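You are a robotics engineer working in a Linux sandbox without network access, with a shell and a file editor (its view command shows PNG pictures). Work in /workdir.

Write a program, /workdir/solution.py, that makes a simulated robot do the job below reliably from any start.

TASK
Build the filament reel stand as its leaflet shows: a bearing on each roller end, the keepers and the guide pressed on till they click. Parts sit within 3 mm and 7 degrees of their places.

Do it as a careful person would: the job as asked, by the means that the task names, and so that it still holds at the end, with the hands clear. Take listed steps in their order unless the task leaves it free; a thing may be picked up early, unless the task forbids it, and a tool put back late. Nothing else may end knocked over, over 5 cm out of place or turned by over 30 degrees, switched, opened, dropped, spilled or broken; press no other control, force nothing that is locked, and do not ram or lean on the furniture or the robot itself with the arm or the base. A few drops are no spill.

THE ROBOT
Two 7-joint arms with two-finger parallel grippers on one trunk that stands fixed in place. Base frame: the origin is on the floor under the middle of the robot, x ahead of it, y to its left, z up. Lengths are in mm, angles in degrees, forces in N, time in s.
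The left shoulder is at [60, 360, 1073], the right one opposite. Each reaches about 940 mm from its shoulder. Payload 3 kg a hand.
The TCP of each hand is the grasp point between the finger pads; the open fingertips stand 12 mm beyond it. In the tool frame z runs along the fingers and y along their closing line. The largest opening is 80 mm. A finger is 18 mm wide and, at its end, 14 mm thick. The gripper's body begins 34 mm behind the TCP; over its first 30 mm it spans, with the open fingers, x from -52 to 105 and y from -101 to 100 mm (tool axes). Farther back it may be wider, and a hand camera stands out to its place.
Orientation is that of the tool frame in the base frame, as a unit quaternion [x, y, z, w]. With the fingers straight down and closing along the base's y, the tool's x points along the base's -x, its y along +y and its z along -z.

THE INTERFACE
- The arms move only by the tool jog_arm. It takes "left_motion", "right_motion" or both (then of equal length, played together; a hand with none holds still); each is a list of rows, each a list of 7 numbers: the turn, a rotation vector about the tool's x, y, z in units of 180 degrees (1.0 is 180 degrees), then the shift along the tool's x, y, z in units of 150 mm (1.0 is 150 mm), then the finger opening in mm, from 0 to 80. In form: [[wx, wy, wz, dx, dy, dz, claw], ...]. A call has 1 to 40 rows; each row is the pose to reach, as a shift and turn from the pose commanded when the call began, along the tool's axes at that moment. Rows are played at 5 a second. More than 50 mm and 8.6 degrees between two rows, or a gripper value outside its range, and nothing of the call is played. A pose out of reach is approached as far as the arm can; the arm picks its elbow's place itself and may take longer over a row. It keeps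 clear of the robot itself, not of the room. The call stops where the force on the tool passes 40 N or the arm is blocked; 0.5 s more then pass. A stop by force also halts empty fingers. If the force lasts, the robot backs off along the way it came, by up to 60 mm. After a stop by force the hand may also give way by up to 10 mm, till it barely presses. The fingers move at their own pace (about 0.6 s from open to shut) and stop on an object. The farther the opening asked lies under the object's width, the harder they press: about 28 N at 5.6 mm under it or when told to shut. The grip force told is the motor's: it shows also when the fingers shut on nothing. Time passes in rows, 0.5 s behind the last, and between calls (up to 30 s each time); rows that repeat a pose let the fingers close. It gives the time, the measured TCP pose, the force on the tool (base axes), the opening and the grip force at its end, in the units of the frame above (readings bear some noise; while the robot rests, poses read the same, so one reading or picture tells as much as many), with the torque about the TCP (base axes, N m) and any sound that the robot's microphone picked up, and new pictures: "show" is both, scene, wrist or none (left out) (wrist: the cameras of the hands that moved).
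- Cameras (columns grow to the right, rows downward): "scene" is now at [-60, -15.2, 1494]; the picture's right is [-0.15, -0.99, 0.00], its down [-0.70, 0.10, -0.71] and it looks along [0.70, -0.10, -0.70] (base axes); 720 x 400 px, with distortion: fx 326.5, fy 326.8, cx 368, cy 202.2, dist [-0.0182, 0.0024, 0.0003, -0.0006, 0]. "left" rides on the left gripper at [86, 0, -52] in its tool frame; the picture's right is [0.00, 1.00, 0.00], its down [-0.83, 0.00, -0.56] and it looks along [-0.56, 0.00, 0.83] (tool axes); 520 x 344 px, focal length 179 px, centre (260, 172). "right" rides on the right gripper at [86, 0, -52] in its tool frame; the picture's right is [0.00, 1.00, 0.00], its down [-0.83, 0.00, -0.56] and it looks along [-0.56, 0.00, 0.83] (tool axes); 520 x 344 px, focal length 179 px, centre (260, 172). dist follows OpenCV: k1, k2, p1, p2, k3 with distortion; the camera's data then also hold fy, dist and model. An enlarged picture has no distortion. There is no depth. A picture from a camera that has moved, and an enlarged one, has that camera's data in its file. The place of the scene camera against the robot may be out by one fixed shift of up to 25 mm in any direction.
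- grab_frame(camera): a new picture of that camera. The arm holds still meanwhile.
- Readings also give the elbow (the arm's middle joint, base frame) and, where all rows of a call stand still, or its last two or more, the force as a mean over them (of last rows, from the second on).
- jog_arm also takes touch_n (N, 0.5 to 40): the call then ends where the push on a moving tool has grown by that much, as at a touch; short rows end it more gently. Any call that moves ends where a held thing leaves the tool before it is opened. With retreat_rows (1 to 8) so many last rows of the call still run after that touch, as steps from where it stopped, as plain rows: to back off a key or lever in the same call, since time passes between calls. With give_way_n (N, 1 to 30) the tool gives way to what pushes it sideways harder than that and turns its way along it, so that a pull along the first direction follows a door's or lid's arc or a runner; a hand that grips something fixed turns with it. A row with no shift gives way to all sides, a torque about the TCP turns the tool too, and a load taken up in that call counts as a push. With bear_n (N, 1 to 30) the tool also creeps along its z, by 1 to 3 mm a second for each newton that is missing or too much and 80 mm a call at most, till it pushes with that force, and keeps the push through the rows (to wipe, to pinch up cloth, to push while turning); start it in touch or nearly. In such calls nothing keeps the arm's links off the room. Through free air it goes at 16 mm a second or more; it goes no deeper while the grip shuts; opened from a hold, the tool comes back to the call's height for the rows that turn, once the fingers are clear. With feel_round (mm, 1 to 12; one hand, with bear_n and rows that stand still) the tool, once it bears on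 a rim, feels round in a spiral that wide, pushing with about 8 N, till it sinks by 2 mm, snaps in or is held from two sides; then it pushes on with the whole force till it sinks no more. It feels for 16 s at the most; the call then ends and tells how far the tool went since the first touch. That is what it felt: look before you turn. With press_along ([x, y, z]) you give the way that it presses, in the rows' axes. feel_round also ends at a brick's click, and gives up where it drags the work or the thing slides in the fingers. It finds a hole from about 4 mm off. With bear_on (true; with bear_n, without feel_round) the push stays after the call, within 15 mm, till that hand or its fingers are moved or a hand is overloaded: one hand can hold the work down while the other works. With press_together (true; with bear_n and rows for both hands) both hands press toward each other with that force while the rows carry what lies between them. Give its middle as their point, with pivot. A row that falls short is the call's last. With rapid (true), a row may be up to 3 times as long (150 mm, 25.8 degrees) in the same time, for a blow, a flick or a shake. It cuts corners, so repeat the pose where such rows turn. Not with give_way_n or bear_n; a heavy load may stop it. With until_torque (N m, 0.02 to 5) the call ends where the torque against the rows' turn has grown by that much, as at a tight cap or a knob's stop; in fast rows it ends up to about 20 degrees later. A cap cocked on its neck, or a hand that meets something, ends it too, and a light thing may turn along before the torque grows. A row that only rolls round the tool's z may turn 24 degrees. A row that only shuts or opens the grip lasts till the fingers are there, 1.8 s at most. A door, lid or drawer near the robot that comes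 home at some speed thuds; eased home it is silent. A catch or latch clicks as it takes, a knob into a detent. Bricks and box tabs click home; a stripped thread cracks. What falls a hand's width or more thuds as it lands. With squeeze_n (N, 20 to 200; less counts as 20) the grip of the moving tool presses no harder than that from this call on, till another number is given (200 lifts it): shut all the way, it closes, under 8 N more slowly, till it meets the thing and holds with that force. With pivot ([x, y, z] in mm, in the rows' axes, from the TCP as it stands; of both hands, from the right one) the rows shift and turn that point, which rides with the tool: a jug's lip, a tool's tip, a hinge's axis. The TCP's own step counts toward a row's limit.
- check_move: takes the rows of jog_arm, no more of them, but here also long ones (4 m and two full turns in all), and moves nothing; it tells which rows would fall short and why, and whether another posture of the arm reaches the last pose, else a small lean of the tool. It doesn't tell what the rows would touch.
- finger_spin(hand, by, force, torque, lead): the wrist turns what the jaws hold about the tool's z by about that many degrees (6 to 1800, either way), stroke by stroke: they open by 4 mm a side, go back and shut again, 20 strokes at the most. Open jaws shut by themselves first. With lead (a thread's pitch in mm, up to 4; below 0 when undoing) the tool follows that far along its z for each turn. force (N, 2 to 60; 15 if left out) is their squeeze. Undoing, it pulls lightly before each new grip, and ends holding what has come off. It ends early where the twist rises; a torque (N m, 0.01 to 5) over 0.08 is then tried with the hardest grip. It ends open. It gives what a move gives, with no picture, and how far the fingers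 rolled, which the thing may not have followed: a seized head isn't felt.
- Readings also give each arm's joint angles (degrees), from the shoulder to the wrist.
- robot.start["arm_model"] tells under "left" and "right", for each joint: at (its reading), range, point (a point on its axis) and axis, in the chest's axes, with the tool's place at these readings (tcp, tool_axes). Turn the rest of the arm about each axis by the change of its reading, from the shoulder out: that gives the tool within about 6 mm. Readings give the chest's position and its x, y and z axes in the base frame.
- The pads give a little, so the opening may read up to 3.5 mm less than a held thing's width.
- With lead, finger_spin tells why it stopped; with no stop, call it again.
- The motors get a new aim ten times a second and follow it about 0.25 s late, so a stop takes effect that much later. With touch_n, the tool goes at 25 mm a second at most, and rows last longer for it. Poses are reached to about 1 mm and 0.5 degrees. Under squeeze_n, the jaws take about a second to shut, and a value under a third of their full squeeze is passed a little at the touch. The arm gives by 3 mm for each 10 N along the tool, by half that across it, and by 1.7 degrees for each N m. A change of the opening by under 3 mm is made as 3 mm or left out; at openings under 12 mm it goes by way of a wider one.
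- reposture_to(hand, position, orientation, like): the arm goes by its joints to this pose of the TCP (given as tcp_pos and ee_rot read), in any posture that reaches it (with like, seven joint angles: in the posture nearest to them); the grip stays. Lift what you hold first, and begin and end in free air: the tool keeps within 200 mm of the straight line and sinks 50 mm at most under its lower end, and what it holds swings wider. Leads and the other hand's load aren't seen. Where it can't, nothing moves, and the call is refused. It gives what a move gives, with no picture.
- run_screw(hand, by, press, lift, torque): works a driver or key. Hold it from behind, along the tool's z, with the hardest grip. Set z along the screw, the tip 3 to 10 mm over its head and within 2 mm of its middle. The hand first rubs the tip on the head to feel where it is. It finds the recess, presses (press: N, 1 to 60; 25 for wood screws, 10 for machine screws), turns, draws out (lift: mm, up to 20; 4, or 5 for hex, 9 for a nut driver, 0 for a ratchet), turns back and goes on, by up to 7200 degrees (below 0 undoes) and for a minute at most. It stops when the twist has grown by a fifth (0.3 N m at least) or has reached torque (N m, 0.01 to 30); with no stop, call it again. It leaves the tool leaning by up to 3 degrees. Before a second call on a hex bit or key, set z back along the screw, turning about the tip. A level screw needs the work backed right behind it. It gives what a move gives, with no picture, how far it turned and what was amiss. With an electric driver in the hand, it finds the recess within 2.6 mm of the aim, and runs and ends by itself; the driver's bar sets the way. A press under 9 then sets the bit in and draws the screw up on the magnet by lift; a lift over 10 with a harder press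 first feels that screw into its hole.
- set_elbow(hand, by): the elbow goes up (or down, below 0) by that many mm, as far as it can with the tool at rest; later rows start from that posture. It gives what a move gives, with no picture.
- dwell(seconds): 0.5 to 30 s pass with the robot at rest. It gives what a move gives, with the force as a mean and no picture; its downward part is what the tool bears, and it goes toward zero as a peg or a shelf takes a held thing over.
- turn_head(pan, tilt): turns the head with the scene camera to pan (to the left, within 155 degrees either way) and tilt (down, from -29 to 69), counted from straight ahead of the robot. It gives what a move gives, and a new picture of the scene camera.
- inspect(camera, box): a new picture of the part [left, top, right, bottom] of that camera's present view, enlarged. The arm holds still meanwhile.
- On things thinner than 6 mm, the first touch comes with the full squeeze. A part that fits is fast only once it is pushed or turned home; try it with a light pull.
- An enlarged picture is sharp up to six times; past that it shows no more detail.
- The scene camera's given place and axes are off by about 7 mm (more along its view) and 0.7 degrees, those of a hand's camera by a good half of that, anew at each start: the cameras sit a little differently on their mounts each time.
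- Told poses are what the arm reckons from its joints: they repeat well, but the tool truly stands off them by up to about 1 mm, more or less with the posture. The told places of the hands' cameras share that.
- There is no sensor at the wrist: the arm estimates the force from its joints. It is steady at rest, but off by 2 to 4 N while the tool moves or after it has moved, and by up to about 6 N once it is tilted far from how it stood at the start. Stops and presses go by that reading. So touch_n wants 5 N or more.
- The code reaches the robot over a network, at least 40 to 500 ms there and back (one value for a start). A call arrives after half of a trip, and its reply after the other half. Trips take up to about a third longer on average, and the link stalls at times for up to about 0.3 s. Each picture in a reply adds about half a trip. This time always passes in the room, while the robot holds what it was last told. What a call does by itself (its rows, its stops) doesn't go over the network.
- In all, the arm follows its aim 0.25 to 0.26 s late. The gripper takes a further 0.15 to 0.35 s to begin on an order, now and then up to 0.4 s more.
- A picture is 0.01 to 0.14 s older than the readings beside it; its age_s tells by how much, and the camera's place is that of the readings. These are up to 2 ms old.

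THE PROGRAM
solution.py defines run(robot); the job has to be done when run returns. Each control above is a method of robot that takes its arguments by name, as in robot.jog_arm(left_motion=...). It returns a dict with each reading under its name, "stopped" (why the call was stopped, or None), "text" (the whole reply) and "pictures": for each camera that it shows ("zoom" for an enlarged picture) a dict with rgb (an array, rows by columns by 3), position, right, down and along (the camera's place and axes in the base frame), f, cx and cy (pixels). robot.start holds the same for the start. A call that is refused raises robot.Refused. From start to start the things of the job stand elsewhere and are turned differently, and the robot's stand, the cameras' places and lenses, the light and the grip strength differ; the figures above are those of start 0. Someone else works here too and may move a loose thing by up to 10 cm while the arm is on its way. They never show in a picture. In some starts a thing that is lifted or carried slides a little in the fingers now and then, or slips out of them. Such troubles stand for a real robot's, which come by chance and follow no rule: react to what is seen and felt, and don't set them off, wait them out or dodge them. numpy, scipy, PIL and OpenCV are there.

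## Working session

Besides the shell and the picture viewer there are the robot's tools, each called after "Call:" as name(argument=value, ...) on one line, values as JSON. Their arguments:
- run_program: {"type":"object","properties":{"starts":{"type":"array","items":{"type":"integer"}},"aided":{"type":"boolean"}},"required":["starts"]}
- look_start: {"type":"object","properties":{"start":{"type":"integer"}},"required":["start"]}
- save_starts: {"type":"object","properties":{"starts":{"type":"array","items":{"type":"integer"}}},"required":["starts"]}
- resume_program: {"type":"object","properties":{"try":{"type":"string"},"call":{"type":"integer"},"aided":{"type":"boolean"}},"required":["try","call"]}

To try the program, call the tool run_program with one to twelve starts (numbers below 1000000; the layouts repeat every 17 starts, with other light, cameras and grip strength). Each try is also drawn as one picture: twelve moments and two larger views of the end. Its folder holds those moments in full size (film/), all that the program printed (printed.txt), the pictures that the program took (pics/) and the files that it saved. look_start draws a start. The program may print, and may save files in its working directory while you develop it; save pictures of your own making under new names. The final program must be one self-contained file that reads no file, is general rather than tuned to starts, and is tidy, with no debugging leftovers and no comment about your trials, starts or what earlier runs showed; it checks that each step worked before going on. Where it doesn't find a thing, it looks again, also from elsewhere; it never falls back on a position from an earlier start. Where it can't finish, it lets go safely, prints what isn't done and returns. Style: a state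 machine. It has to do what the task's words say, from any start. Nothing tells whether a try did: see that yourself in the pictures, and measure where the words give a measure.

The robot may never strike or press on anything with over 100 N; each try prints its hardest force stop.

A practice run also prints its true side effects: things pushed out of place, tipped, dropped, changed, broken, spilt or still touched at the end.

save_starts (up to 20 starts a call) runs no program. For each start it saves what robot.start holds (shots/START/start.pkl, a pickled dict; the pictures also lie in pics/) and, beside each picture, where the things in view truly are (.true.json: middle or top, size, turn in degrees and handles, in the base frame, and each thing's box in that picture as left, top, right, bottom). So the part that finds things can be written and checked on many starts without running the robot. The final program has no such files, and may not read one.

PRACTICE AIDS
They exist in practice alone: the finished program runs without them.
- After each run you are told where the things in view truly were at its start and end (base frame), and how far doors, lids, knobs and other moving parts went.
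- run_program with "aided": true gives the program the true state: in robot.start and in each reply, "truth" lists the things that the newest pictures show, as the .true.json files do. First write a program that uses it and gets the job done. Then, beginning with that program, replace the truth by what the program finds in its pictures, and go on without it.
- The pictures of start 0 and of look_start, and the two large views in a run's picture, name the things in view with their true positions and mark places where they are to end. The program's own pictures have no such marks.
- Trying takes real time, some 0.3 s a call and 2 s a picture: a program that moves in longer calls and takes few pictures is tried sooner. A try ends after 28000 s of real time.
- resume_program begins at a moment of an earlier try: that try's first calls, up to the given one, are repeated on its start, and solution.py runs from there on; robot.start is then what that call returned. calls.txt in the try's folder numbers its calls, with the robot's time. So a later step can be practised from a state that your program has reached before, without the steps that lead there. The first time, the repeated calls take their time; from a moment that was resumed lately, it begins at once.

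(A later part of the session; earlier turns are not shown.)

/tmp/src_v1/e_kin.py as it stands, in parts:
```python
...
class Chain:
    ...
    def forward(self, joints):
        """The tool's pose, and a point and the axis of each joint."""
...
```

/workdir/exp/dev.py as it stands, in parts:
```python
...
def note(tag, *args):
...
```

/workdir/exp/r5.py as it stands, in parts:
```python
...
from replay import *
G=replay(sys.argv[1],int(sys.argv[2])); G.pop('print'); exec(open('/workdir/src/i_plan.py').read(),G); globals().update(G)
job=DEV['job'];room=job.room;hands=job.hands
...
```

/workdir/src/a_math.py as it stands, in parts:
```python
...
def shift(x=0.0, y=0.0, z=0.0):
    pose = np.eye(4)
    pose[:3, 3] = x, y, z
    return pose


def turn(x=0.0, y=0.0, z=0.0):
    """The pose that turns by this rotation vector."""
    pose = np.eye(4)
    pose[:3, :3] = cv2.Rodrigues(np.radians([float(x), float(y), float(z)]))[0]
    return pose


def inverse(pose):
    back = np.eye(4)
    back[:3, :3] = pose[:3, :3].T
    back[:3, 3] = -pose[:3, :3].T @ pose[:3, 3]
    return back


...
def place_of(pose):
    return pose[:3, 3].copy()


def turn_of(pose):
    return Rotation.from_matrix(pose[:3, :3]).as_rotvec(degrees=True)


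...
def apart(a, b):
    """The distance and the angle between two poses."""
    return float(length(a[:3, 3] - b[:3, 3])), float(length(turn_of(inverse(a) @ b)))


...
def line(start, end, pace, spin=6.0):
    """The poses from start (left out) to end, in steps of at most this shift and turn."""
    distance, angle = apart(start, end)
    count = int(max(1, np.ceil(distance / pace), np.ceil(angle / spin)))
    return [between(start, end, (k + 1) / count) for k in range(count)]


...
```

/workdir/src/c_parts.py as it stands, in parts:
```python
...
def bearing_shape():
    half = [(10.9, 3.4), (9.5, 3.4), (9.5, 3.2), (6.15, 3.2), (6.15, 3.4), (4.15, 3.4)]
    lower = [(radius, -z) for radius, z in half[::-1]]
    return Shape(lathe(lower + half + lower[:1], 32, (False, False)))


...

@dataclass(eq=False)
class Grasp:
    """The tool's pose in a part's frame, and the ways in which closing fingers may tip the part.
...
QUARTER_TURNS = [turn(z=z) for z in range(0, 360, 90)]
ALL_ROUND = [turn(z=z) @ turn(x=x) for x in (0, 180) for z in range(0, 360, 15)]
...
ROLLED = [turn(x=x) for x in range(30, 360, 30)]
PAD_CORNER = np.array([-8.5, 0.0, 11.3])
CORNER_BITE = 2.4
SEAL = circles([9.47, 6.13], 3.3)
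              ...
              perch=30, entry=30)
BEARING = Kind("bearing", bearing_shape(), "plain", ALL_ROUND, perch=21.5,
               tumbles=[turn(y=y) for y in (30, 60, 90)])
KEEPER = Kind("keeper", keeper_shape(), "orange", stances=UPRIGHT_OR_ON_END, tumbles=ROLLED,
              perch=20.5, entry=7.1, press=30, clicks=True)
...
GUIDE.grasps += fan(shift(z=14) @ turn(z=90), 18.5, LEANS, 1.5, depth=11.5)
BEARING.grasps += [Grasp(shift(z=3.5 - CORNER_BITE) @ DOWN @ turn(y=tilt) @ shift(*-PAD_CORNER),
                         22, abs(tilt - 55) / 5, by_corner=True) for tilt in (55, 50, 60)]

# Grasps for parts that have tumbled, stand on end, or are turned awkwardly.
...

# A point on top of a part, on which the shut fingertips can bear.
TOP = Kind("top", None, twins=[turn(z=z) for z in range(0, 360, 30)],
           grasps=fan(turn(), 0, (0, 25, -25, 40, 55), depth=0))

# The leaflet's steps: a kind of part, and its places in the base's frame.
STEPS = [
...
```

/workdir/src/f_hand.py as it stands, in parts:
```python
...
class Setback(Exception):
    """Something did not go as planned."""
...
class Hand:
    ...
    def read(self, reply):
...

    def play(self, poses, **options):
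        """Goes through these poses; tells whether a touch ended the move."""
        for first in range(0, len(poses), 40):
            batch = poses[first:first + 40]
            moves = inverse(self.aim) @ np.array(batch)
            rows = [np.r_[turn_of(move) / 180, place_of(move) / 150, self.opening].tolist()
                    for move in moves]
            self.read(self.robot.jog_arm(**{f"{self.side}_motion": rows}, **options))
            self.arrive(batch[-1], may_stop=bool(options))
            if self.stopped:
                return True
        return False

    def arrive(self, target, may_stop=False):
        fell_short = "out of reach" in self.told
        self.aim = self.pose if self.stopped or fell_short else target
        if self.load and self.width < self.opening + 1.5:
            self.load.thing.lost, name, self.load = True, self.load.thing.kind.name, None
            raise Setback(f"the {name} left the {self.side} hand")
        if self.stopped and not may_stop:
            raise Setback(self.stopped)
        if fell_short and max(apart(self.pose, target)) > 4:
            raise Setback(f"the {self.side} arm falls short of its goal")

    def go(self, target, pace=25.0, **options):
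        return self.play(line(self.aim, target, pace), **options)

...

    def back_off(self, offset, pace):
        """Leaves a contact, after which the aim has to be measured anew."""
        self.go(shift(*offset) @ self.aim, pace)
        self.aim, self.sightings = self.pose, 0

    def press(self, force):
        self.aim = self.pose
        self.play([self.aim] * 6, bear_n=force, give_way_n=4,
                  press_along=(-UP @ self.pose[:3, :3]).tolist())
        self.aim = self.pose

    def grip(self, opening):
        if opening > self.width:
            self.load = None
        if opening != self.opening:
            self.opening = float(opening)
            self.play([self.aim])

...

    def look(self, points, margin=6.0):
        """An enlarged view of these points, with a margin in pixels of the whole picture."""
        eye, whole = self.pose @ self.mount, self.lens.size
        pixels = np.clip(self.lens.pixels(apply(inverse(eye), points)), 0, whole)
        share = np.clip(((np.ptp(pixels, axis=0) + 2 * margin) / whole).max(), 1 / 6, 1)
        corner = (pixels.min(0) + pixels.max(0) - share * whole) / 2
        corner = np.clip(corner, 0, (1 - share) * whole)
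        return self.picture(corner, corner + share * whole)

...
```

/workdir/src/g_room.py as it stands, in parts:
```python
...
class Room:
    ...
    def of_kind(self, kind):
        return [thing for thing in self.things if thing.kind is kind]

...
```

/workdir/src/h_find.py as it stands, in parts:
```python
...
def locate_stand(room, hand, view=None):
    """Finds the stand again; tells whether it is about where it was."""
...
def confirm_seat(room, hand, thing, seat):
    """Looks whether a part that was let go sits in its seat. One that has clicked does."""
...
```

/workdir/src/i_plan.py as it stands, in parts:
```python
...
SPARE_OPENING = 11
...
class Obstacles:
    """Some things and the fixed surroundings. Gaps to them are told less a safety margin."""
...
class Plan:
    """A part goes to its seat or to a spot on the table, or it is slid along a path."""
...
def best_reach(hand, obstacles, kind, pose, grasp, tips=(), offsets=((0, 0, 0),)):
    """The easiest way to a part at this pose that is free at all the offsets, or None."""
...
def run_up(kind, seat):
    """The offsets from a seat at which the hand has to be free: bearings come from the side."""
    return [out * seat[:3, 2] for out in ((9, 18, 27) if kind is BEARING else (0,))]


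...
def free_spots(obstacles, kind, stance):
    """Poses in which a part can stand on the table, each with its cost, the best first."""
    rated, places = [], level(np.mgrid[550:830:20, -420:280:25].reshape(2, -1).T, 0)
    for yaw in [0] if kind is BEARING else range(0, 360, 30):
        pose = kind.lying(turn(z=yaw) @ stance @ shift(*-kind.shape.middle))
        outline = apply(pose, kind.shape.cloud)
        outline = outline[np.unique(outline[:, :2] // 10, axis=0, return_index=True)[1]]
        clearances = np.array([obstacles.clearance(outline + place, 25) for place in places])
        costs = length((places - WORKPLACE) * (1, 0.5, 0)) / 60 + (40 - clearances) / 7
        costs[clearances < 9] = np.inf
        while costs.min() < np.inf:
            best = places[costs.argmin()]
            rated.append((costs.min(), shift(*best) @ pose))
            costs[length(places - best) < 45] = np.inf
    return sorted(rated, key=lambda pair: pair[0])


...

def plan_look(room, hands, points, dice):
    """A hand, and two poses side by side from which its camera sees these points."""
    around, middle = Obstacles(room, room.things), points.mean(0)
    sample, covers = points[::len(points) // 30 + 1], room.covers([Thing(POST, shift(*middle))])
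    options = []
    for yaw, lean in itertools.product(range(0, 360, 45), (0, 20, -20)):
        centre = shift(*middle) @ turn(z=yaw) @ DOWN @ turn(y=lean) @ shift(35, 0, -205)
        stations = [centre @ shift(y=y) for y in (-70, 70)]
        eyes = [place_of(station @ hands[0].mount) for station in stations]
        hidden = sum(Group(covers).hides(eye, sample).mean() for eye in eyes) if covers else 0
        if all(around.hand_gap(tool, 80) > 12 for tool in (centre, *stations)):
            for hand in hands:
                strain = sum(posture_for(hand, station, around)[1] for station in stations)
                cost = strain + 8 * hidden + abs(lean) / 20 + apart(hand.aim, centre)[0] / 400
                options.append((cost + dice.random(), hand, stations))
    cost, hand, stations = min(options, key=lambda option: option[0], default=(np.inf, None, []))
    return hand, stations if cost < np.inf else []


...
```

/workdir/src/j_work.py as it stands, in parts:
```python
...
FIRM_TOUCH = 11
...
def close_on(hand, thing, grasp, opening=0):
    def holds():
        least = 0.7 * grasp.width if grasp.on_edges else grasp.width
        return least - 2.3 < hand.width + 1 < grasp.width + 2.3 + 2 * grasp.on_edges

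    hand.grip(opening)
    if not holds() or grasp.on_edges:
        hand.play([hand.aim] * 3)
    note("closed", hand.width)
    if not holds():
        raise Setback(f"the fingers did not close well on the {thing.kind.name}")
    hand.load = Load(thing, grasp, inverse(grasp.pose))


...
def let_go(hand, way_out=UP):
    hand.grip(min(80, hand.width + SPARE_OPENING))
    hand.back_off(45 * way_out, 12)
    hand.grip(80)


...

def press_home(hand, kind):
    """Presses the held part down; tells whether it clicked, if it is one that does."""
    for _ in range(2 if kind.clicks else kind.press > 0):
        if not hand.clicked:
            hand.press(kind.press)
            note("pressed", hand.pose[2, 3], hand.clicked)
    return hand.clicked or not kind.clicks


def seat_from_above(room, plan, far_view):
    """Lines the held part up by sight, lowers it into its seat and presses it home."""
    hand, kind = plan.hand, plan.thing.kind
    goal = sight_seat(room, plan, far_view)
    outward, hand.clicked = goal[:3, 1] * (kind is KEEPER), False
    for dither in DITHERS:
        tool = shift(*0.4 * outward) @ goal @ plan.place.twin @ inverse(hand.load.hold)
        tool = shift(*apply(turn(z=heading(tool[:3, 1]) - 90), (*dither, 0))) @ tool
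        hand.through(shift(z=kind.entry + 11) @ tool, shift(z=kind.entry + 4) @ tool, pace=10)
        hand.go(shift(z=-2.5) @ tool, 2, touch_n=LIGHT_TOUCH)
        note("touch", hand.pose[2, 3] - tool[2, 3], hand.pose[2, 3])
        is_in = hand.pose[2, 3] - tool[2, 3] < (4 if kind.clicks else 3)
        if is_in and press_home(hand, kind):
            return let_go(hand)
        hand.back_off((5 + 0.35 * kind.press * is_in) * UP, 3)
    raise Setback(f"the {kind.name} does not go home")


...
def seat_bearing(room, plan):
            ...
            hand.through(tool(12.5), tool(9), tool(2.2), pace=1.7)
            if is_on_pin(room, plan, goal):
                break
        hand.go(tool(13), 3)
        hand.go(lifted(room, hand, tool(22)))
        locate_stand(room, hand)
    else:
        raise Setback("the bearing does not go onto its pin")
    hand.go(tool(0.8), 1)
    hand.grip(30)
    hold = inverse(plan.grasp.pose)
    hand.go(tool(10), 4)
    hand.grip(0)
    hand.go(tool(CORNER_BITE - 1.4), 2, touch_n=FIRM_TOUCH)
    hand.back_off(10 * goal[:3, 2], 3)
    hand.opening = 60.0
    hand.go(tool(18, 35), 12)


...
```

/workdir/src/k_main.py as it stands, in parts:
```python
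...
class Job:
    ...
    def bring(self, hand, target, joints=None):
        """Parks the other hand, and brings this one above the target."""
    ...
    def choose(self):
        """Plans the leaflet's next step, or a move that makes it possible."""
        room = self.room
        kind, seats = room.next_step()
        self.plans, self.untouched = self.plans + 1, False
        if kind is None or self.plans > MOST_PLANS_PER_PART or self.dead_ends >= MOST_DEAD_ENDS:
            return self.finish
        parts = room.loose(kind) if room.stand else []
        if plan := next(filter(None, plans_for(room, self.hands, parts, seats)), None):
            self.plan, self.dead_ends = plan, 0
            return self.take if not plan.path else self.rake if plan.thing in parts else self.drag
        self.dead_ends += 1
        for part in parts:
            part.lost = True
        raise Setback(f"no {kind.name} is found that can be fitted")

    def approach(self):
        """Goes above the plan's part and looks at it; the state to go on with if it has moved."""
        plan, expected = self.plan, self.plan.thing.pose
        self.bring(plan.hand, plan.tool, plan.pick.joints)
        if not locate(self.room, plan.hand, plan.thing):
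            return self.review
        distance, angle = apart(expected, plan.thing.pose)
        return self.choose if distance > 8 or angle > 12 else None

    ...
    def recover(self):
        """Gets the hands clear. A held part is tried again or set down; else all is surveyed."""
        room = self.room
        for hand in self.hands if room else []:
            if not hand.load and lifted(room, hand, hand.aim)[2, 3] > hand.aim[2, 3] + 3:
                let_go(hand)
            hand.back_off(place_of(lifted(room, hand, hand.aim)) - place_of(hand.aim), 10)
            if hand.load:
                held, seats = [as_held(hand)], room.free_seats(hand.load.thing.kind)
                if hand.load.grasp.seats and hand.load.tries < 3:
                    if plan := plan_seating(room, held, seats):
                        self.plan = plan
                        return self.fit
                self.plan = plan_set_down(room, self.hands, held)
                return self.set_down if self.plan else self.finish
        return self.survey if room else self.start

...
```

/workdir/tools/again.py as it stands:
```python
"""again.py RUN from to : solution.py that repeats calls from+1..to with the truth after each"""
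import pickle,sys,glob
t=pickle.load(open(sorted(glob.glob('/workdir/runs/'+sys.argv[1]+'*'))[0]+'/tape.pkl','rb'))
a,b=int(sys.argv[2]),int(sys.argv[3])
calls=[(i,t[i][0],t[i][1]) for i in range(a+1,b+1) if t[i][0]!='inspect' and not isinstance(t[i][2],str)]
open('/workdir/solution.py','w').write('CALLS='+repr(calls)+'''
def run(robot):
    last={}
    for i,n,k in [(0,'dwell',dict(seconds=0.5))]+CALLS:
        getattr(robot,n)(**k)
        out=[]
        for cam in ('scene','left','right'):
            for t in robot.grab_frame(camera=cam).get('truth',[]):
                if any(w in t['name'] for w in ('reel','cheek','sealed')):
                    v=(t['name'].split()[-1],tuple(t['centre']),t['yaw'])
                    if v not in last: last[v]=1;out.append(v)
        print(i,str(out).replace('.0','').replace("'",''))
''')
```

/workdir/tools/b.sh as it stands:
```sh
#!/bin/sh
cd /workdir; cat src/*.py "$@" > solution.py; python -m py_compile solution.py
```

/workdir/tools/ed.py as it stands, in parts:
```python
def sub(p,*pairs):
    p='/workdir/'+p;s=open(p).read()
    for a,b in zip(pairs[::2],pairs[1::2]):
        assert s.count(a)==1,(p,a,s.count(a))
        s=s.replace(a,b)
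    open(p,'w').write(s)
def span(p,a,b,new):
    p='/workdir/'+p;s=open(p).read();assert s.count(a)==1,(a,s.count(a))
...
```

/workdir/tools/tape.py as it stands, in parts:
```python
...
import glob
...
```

View /workdir/view/a.png

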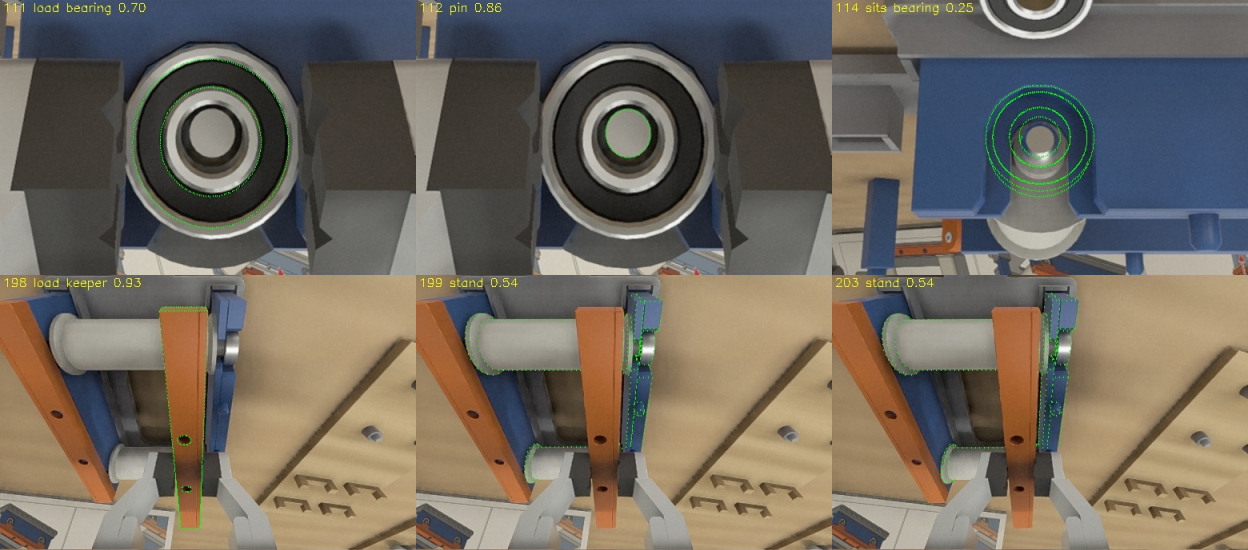

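```bash
cd /workdir; python tools/again.py 033_start106 126 135; python tools/tape.py 033_start106 127 135 | cut -c1-150
```

```text
127 jog_ l 9r [-0.  -0.  -0.  -6.7  0.3  4.9 17. ] {} [593.5 -68.9 779.1] F [-3.6  1.8  0.3] w 21.0 21.1 j [ 32  46   0  99 -99   4 104] 
128 inspect
129 jog_ l 2r [ 0.   0.   0.  -1.2  0.   1.  17. ] {} [594.3 -69.5 779.1] F [-5.3  3.1  2.2] w 21.0 21.1 j [ 32  46   0  99 -98   4 104] 
130 jog_ l 1r [ 0.  0.  0.  0.  0.  0. 30.] {} [594.3 -69.4 779.2] F [-2.4  2.   0. ] w 30.0 0.0 j [ 32  46   0  99 -98   4 104] 
131 jog_ l 3r [ 0.   0.   0.   7.5 -0.1 -5.3 30. ] {} [587.1 -66.  778.2] F [ 1.1  1.6 -0.4] w 30.0 0.0 j [  32   46    1  100 -102    4  107] 
132 jog_ l 1r [0. 0. 0. 0. 0. 0. 0.] {} [587.2 -66.  778.1] F [ 1.   1.5 -0.5] w 0.0 22.4 j [  32   46    1  100 -102    4  107] 
133 jog_ l 5r [ 0.   0.   0.  -7.4  0.   5.2  0. ] {'touch_n': 11} [594.6 -69.4 778.1] F [-2.   3.3 -0.4] w 0.0 22.0 j [ 32  47   1  99 -98   4 104] 
134 jog_ l 4r [ 0.   0.   0.   8.2  0.  -5.7  0. ] {} [586.6 -65.9 778.4] F [ 1.6  2.  -0.2] w 0.0 21.8 j [  32   46    1  100 -102    4  108] 
135 jog_ l 3r [ -0.1   0.    0.1 -13.4   0.1 -32.8  60. ] {} [578.7 -61.9 813.3] F [-1.   1.4 -1.2] w 59.9 0.0 j [ 32  40   1 106 -96   5 101] 
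```

Call:
resume_program(try="033_start106", call=126, aided=true)

```text
start 106: the program ran to its end; ended at 193 s after 36 calls; force stops 0; side effects: none; picture: runs/035_start106/film.png
truly, at the start (base frame, mm): reel stand base middle [670.0, -64.0, 751.0], turned -116.0 degrees; side cheek middle [878.0, -93.0, 764.0], turned -109.0 degrees; side cheek middle [753.0, -285.0, 764.0], turned -1.0 degrees; reel roller middle [813.0, 196.0, 770.0], turned -88.0 degrees; black-sealed bearing middle [646.0, 188.0, 761.0], turned -88.0 degrees; black-sealed bearing middle [648.0, 124.0, 761.0], turned -88.0 degrees; reel roller middle [815.0, 126.0, 770.0], turned -88.0 degrees; black-sealed bearing middle [701.0, 190.0, 761.0], turned -88.0 degrees; black-sealed bearing middle [703.0, 126.0, 761.0], turned -88.0 degrees; guide post middle [779.0, -248.0, 767.0], turned 125.0 degrees; bearing keeper middle [689.0, -367.0, 761.0], turned 18.0 degrees; bearing keeper middle [703.0, -413.0, 761.0], turned 18.0 degrees; filament guide middle [898.0, -272.0, 754.0], turned 20.0 degrees; keeper board middle [696.0, -392.0, 750.0], turned -72.0 degrees; roller parts board middle [752.0, 159.0, 752.0], turned -88.0 degrees; sun gear middle [827.0, 408.0, 780.0], turned -90.0 degrees
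truly, at the end (base frame, mm): reel stand base middle [679.0, -67.0, 751.0], turned -114.0 degrees; side cheek middle [730.0, -71.0, 772.0], turned -114.0 degrees; side cheek middle [642.0, -32.0, 771.0], turned 66.0 degrees; reel roller middle [710.0, -1.0, 774.0], turned -114.0 degrees; black-sealed bearing middle [598.0, -72.0, 747.0], turned 74.0 degrees; reel roller middle [665.0, -102.0, 774.0], turned -114.0 degrees; guide post middle [779.0, -248.0, 767.0], turned 125.0 degrees; bearing keeper middle [689.0, -367.0, 761.0], turned 18.0 degrees; bearing keeper middle [703.0, -413.0, 761.0], turned 18.0 degrees; filament guide middle [898.0, -272.0, 754.0], turned 20.0 degrees; roller parts board middle [752.0, 159.0, 752.0], turned -88.0 degrees; keeper board middle [696.0, -392.0, 750.0], turned -72.0 degrees
0 [(base, (671, -64, 751), -116), (cheek, (722, -70, 771), -116), (cheek, (636, -28, 772), 64), (roller, (703, 1, 774), -116), (bearing, (646, 188, 761), -88), (bearing, (607, -76, 774), 65), (roller, (655, -99, 774), -116), (bearing, (701, 190, 761), -88), (bearing, (703, 126, 761), -88)]
127 [(base, (677, -66, 751), -114), (cheek, (728, -71, 772), -114), (cheek, (641, -31, 772), 66), (roller, (708, -1, 774), -114), (bearing, (614, -79, 774), 65), (roller, (663, -101, 774), -114)]
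129 [(base, (678, -67, 751), -114), (cheek, (729, -71, 772), -114), (cheek, (643, -32, 772), 66), (roller, (709, -1, 774), -114), (bearing, (615, -80, 775), 65), (roller, (664, -102, 774), -114)]
130 [(base, (679, -67, 751), -114), (cheek, (730, -71, 772), -114), (bearing, (615, -80, 774), 64)]
131 [(cheek, (642, -31, 771), 66), (bearing, (601, -73, 750), 69)]
132 []
133 [(roller, (710, -1, 774), -114), (bearing, (598, -72, 747), 74), (roller, (665, -102, 774), -114)]
134 [(cheek, (642, -32, 771), 66)]
135 []
```

```bash
cd /workdir && echo "print('resume at',a-sum(isinstance(x[2],str) for x in t[1:a+1]))" >> tools/again.py && python tools/again.py 033_start106 126 135; cat tools/res.py | head -30
```

```text
resume at 124
"""usage: res.py RUN CALL [extra.py] : builds a dev solution.py that goes on from the state that begins after this call."""
import sys,pickle,io,base64,zlib,subprocess,re
sys.path.insert(0,'/workdir/tools')
from replay import replay
run,call=sys.argv[1],int(sys.argv[2])
G=replay(run,call);job=G['DEV']['job']
state=[l for l in G['DEV']['log'] if re.match(r'c\d+ == ',l)][-1].split()
print(state[:6])
seats={id(s):(i,j) for i,(k,ss) in enumerate(G['STEPS']) for j,s in enumerate(ss)}
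class P(pickle.Pickler):
    def persistent_id(s,o):
        if isinstance(o,G['Kind']): return ('g',o.name.upper().replace(' ','_'))
        if isinstance(o,type) and G.get(o.__name__) is o and o.__module__=='__main__': return ('g',o.__name__)
        if id(o) in seats: return ('s',seats[id(o)])
        if isinstance(o,G['Taped']): return ('r',0)
        if isinstance(o,G['View']): return ('v',(o.focal,o.centre))
        if o is job.troubles: return ('t',0)
f=io.BytesIO();P(f).dump(job)
open('/tmp/state.py','w').write(f"\nSTATE = {state[2]!r}, {base64.b85encode(zlib.compress(f.getvalue()))!r}\n")
subprocess.run(['/workdir/tools/b.sh','exp/dev.py','/tmp/state.py',*sys.argv[3:]])
```

Call:
resume_program(try="033_start106", call=125, aided=true)

```text
start 106: the program ran to its end; ended at 193 s after 36 calls; force stops 0; side effects: none; picture: runs/036_start106/film.png
truly, at the start (base frame, mm): reel stand base middle [670.0, -64.0, 751.0], turned -116.0 degrees; side cheek middle [878.0, -93.0, 764.0], turned -109.0 degrees; side cheek middle [753.0, -285.0, 764.0], turned -1.0 degrees; reel roller middle [813.0, 196.0, 770.0], turned -88.0 degrees; black-sealed bearing middle [646.0, 188.0, 761.0], turned -88.0 degrees; black-sealed bearing middle [648.0, 124.0, 761.0], turned -88.0 degrees; reel roller middle [815.0, 126.0, 770.0], turned -88.0 degrees; black-sealed bearing middle [701.0, 190.0, 761.0], turned -88.0 degrees; black-sealed bearing middle [703.0, 126.0, 761.0], turned -88.0 degrees; guide post middle [779.0, -248.0, 767.0], turned 125.0 degrees; bearing keeper middle [689.0, -367.0, 761.0], turned 18.0 degrees; bearing keeper middle [703.0, -413.0, 761.0], turned 18.0 degrees; filament guide middle [898.0, -272.0, 754.0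], turned 20.0 degrees; keeper board middle [696.0, -392.0, 750.0], turned -72.0 degrees; roller parts board middle [752.0, 159.0, 752.0], turned -88.0 degrees; sun gear middle [827.0, 408.0, 780.0], turned -90.0 degrees
truly, at the end (base frame, mm): reel stand base middle [679.0, -67.0, 751.0], turned -114.0 degrees; side cheek middle [730.0, -71.0, 772.0], turned -114.0 degrees; side cheek middle [642.0, -31.0, 771.0], turned 66.0 degrees; reel roller middle [710.0, -1.0, 774.0], turned -114.0 degrees; black-sealed bearing middle [617.0, -80.0, 774.0], turned 64.0 degrees; reel roller middle [664.0, -102.0, 774.0], turned -114.0 degrees; guide post middle [779.0, -248.0, 767.0], turned 125.0 degrees; bearing keeper middle [689.0, -367.0, 761.0], turned 18.0 degrees; bearing keeper middle [703.0, -413.0, 761.0], turned 18.0 degrees; filament guide middle [898.0, -272.0, 754.0], turned 20.0 degrees; roller parts board middle [752.0, 159.0, 752.0], turned -88.0 degrees; keeper board middle [696.0, -392.0, 750.0], turned -72.0 degrees
0 [(base, (671, -64, 751), -116), (cheek, (722, -70, 771), -116), (cheek, (636, -28, 772), 64), (roller, (703, 1, 774), -116), (bearing, (646, 188, 761), -88), (bearing, (607, -76, 774), 65), (roller, (655, -99, 774), -116), (bearing, (701, 190, 761), -88), (bearing, (703, 126, 761), -88)]
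127 [(base, (676, -66, 751), -115), (cheek, (728, -71, 772), -115), (cheek, (641, -31, 772), 65), (roller, (708, -1, 774), -115), (bearing, (613, -79, 775), 65), (roller, (662, -101, 774), -115)]
129 [(base, (678, -67, 751), -114), (cheek, (730, -71, 772), -114), (cheek, (643, -32, 772), 66), (roller, (709, -1, 774), -114), (bearing, (615, -80, 775), 65), (roller, (664, -102, 774), -114)]
130 [(base, (679, -66, 751), -114), (roller, (710, -1, 774), -114), (bearing, (616, -79, 774), 65)]
131 [(cheek, (642, -31, 771), 66), (bearing, (614, -79, 774), 65)]
132 []
133 [(base, (679, -67, 751), -114), (bearing, (618, -81, 774), 64)]
134 [(bearing, (617, -80, 774), 64)]
135 []
```

Call:
resume_program(try="033_start106", call=124, aided=true)

```text
start 106: the program ran to its end; ended at 190 s after 36 calls; force stops 0; side effects: none; picture: runs/037_start106/film.png
truly, at the start (base frame, mm): reel stand base middle [670.0, -64.0, 751.0], turned -116.0 degrees; side cheek middle [878.0, -93.0, 764.0], turned -109.0 degrees; side cheek middle [753.0, -285.0, 764.0], turned -1.0 degrees; reel roller middle [813.0, 196.0, 770.0], turned -88.0 degrees; black-sealed bearing middle [646.0, 188.0, 761.0], turned -88.0 degrees; black-sealed bearing middle [648.0, 124.0, 761.0], turned -88.0 degrees; reel roller middle [815.0, 126.0, 770.0], turned -88.0 degrees; black-sealed bearing middle [701.0, 190.0, 761.0], turned -88.0 degrees; black-sealed bearing middle [703.0, 126.0, 761.0], turned -88.0 degrees; guide post middle [779.0, -248.0, 767.0], turned 125.0 degrees; bearing keeper middle [689.0, -367.0, 761.0], turned 18.0 degrees; bearing keeper middle [703.0, -413.0, 761.0], turned 18.0 degrees; filament guide middle [898.0, -272.0, 754.0], turned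 20.0 degrees; keeper board middle [696.0, -392.0, 750.0], turned -72.0 degrees; roller parts board middle [752.0, 159.0, 752.0], turned -88.0 degrees; sun gear middle [827.0, 408.0, 780.0], turned -90.0 degrees
truly, at the end (base frame, mm): reel stand base middle [671.0, -64.0, 751.0], turned -116.0 degrees; side cheek middle [722.0, -70.0, 772.0], turned -116.0 degrees; side cheek middle [635.0, -28.0, 771.0], turned 65.0 degrees; reel roller middle [704.0, 0.0, 774.0], turned -116.0 degrees; black-sealed bearing middle [610.0, -77.0, 774.0], turned 64.0 degrees; reel roller middle [656.0, -99.0, 774.0], turned -116.0 degrees; guide post middle [779.0, -248.0, 767.0], turned 125.0 degrees; bearing keeper middle [689.0, -367.0, 761.0], turned 18.0 degrees; bearing keeper middle [703.0, -413.0, 761.0], turned 18.0 degrees; filament guide middle [898.0, -272.0, 754.0], turned 20.0 degrees; roller parts board middle [752.0, 159.0, 752.0], turned -88.0 degrees; keeper board middle [696.0, -392.0, 750.0], turned -72.0 degrees
0 [(base, (671, -64, 751), -116), (cheek, (722, -70, 771), -116), (cheek, (635, -28, 771), 64), (roller, (702, 1, 774), -116), (bearing, (646, 188, 761), -88), (bearing, (600, -72, 774), 65), (roller, (654, -98, 774), -116), (bearing, (701, 190, 761), -88), (bearing, (703, 126, 761), -88)]
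127 [(cheek, (722, -70, 772), -116), (cheek, (636, -28, 772), 64), (roller, (703, 1, 774), -116), (bearing, (607, -75, 774), 65), (roller, (656, -99, 774), -116)]
129 [(roller, (703, 0, 774), -116), (bearing, (608, -76, 774), 65), (cheek, (636, -29, 772), 64)]
130 [(roller, (704, 0, 774), -116), (bearing, (608, -76, 774), 64)]
131 []
132 []
133 [(bearing, (611, -77, 774), 64), (cheek, (637, -29, 772), 64)]
134 [(cheek, (635, -28, 771), 65), (bearing, (610, -77, 774), 64)]
135 []
```

```bash
cd /workdir && python - <<'E'
import sys; sys.path.insert(0,'tools')
from ed import *
span('src/f_hand.py','    def play(','    def arrive','''    def play(self, poses, openings=(), **options):
        """Goes through these poses; tells whether a touch ended the move."""
        openings = iter(openings)
        for first in range(0, len(poses), 40):
            batch = poses[first:first + 40]
            rows = [np.r_[turn_of(move) / 180, place_of(move) / 150, next(openings, self.opening)]
                    for move in inverse(self.aim) @ np.array(batch)]
            motion = {f"{self.side}_motion": np.array(rows).tolist()}
            self.read(self.robot.jog_arm(**motion, **options))
            self.arrive(batch[-1], may_stop=bool(options))
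            if self.stopped:
                return True
        return False

''')
span('src/f_hand.py','    def back_off(','    def press','''    def back_off(self, offset, pace):
        """Leaves a contact. The arm first has to unbend, so it may take more than one move."""
        target = shift(*offset) @ self.aim
        for _ in range(3):
            self.go(target, pace)
            self.aim, self.sightings = self.pose, 0
            if apart(self.pose, target)[0] < 3:
                break

''')
span('src/f_hand.py','    def grip(','    def look','''    def grip(self, opening, gently=False):
        """Moves the fingers; gently, they go in small steps that jolt nothing."""
        if opening > self.width:
            self.load = None
        if opening != self.opening:
            count = max(1, int(abs(opening - self.opening) / 3) * gently)
            steps, self.opening = np.linspace(self.opening, opening, count + 1)[1:], float(opening)
            self.play([self.aim] * count, steps)

    def swing(self, target, joints, stride=65):
        """Goes by the joints, in stages, to this posture; tells whether the robot found a way."""
        count = int((np.abs(joints - self.joints) * ([1] * 6 + [0.75])).max() / stride) + 1
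        stages = np.linspace(self.joints, joints, count + 1)[1:]
        for stage, pose in zip(stages, [self.chain.forward(j)[0] for j in stages[:-1]] + [target]):
            try:
                self.read(self.robot.reposture_to(
                    hand=self.side, position=(place_of(pose) - self.offset).tolist(),
                    orientation=Rotation.from_matrix(pose[:3, :3]).as_quat().tolist(),
                    like=stage.tolist()))
            except self.robot.Refused:
                note("refused", place_of(self.pose), place_of(pose), self.joints, stage)
                return stride > 25 and self.swing(target, joints, 25)
            self.sightings = 0
            self.arrive(pose)
        return True

''')
sub('src/c_parts.py','''BEARING = Kind("bearing", bearing_shape(), "plain", ALL_ROUND, perch=21.5,
               tumbles=[turn(y=y) for y in (30, 60, 90)])''','''BEARING = Kind("bearing", bearing_shape(), "plain", ALL_ROUND, [turn(), turn(y=30)],
               [turn(y=y) for y in (30, 60, 90)], perch=21.5)''',
'''BEARING.grasps += [Grasp(shift(z=3.5 - CORNER_BITE) @ DOWN @ turn(y=tilt) @ shift(*-PAD_CORNER),
                         22, abs(tilt - 55) / 5, by_corner=True) for tilt in (55, 50, 60)]
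''','''BEARING.grasps += corner_fan(3.5 - CORNER_BITE, 22, (55, 50, 60))
''','''@dataclass(eq=False)
class Kind:''','''def corner_fan(height, width, tilts):
    """Leaning grasps with the lower corners of the pads at this height; the first is the best."""
    return [Grasp(shift(z=height) @ DOWN @ turn(y=tilt) @ shift(8.5, 0, -11.3), width,
                  abs(tilt - tilts[0]) / 5, by_corner=True) for tilt in tilts]


@dataclass(eq=False)
class Kind:''','PAD_CORNER = np.array([-8.5, 0.0, 11.3])\n','',
'''# A point on top of a part, on which the shut fingertips can bear.
''','''# Where the shut fingertips can bear: on top of a part, and on the face of a seated bearing.
''','''40, 55), depth=0))
''','''40, 55), depth=0))
FACE = Kind("face", None, twins=QUARTER_TURNS, grasps=corner_fan(3.5, 0, (75, 82, 65, 55)))
''')
sub('src/i_plan.py','for yaw in [0] if kind is BEARING else range(0, 360, 30):','for yaw in [0] if kind.is_round and stance[2, 2] > 0.99 else range(0, 360, 30):',
'def plan_look(','''def plan_push(room, hands, bearing):
    """A way to have the shut fingertips before a seated bearing's face, or None."""
    obstacles = Obstacles(room, room.things)
    plans = [Plan(hand, bearing, grasp, best_reach(hand, obstacles, FACE, bearing.pose, grasp,
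                                                   offsets=run_up(BEARING, bearing.pose)[:2]))
             for hand, grasp in itertools.product(hands, FACE.grasps) if not hand.load]
    return min((plan for plan in plans if plan.pick), key=lambda plan: plan.cost, default=None)


def plan_look(''')
sub('src/j_work.py','''    hand.grip(opening)
    if not holds()''','''    hand.grip(opening, gently=thing.seat is not None)
    if not holds()''',
'''    hand.grip(min(80, hand.width + SPARE_OPENING))
''','''    hand.grip(min(80, hand.width + SPARE_OPENING), gently=True)
''',
'''    hand.go(tool(0.8), 1)
    hand.grip(30)
    hold = inverse(plan.grasp.pose)
    hand.go(tool(10), 4)
    hand.grip(0)
    hand.go(tool(CORNER_BITE - 1.4), 2, touch_n=FIRM_TOUCH)
    hand.back_off(10 * goal[:3, 2], 3)
    hand.opening = 60.0
    hand.go(tool(18, 35), 12)
''','''    hand.go(tool(1.2), 1)
    hand.grip(29.5, gently=True)
    hand.go(tool(5), 1)
    push_flush(hand, goal, shift(z=CORNER_BITE) @ plan.grasp.pose)


def push_flush(hand, pose, grip):
    """Pushes the bearing at this pose into its pocket, and goes to where it can be seen."""
    def tool(out, up=0.5):
        return shift(z=up) @ pose @ shift(z=out) @ grip

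    if hand.go(tool(8), 5, touch_n=FIRM_TOUCH):
        raise Setback("the fingers met something beside the stand")
    hand.grip(0)
    hand.go(tool(-1.2), 1.6, touch_n=FIRM_TOUCH)
    hand.play(line(hand.aim, tool(3), 0.9) + line(tool(3), tool(9), 3))
    hand.opening = 60.0
    hand.go(tool(16, 35), 12)
''','hand.back_off((5 + 0.35 * kind.press * is_in) * UP, 3)\n    raise','hand.back_off((kind.entry + 4 if is_in else 5) * UP, 3)\n        if is_in:\n            break\n    raise')
sub('src/k_main.py','''            return self.take if not plan.path else self.rake if plan.thing in parts else self.drag
''','''            if plan.path:
                return self.rake if plan.thing in parts else self.drag
            return self.take if plan.seat is None else self.make_ready
''','''    def approach(self):''','''    def make_ready(self):
        """Before a keeper goes on, pushes its two bearings flush and looks that they are there."""
        room, plan = self.room, self.plan
        for bearing in room.of_kind(BEARING) if plan.thing.kind is KEEPER else []:
            if bearing.seat[1, 3] * plan.seat[1, 3] > 0 and (
                    push := plan_push(room, self.hands, bearing)):
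                hand, before = push.hand, bearing.pose @ shift(z=16) @ push.pick.grip
                if hand.load or apart(hand.aim, before)[0] > 130 or apart(hand.aim, before)[1] > 9:
                    self.bring(hand, before, push.pick.joints)
                hand.go(shift(z=35) @ before)
                locate_stand(room, hand)
                push_flush(hand, bearing.pose, push.pick.grip)
                if not confirm_seat(room, hand, bearing, bearing.seat):
                    raise Setback("a bearing has left its pocket")
        return self.fit if plan.hand.load else self.take

    def approach(self):''','''                        return self.fit
''','''                        return self.make_ready
''','hand.load.tries < 3','hand.load.tries < 5')
E
sed -i 's/if hand.load or apart(hand.aim, before)\[0\] > 130 or apart(hand.aim, before)\[1\] > 9:/if any(np.greater(apart(hand.aim, before), (130, 9))):/' src/k_main.py
tools/b.sh exp/dev.py
```

```text
(no output)
```

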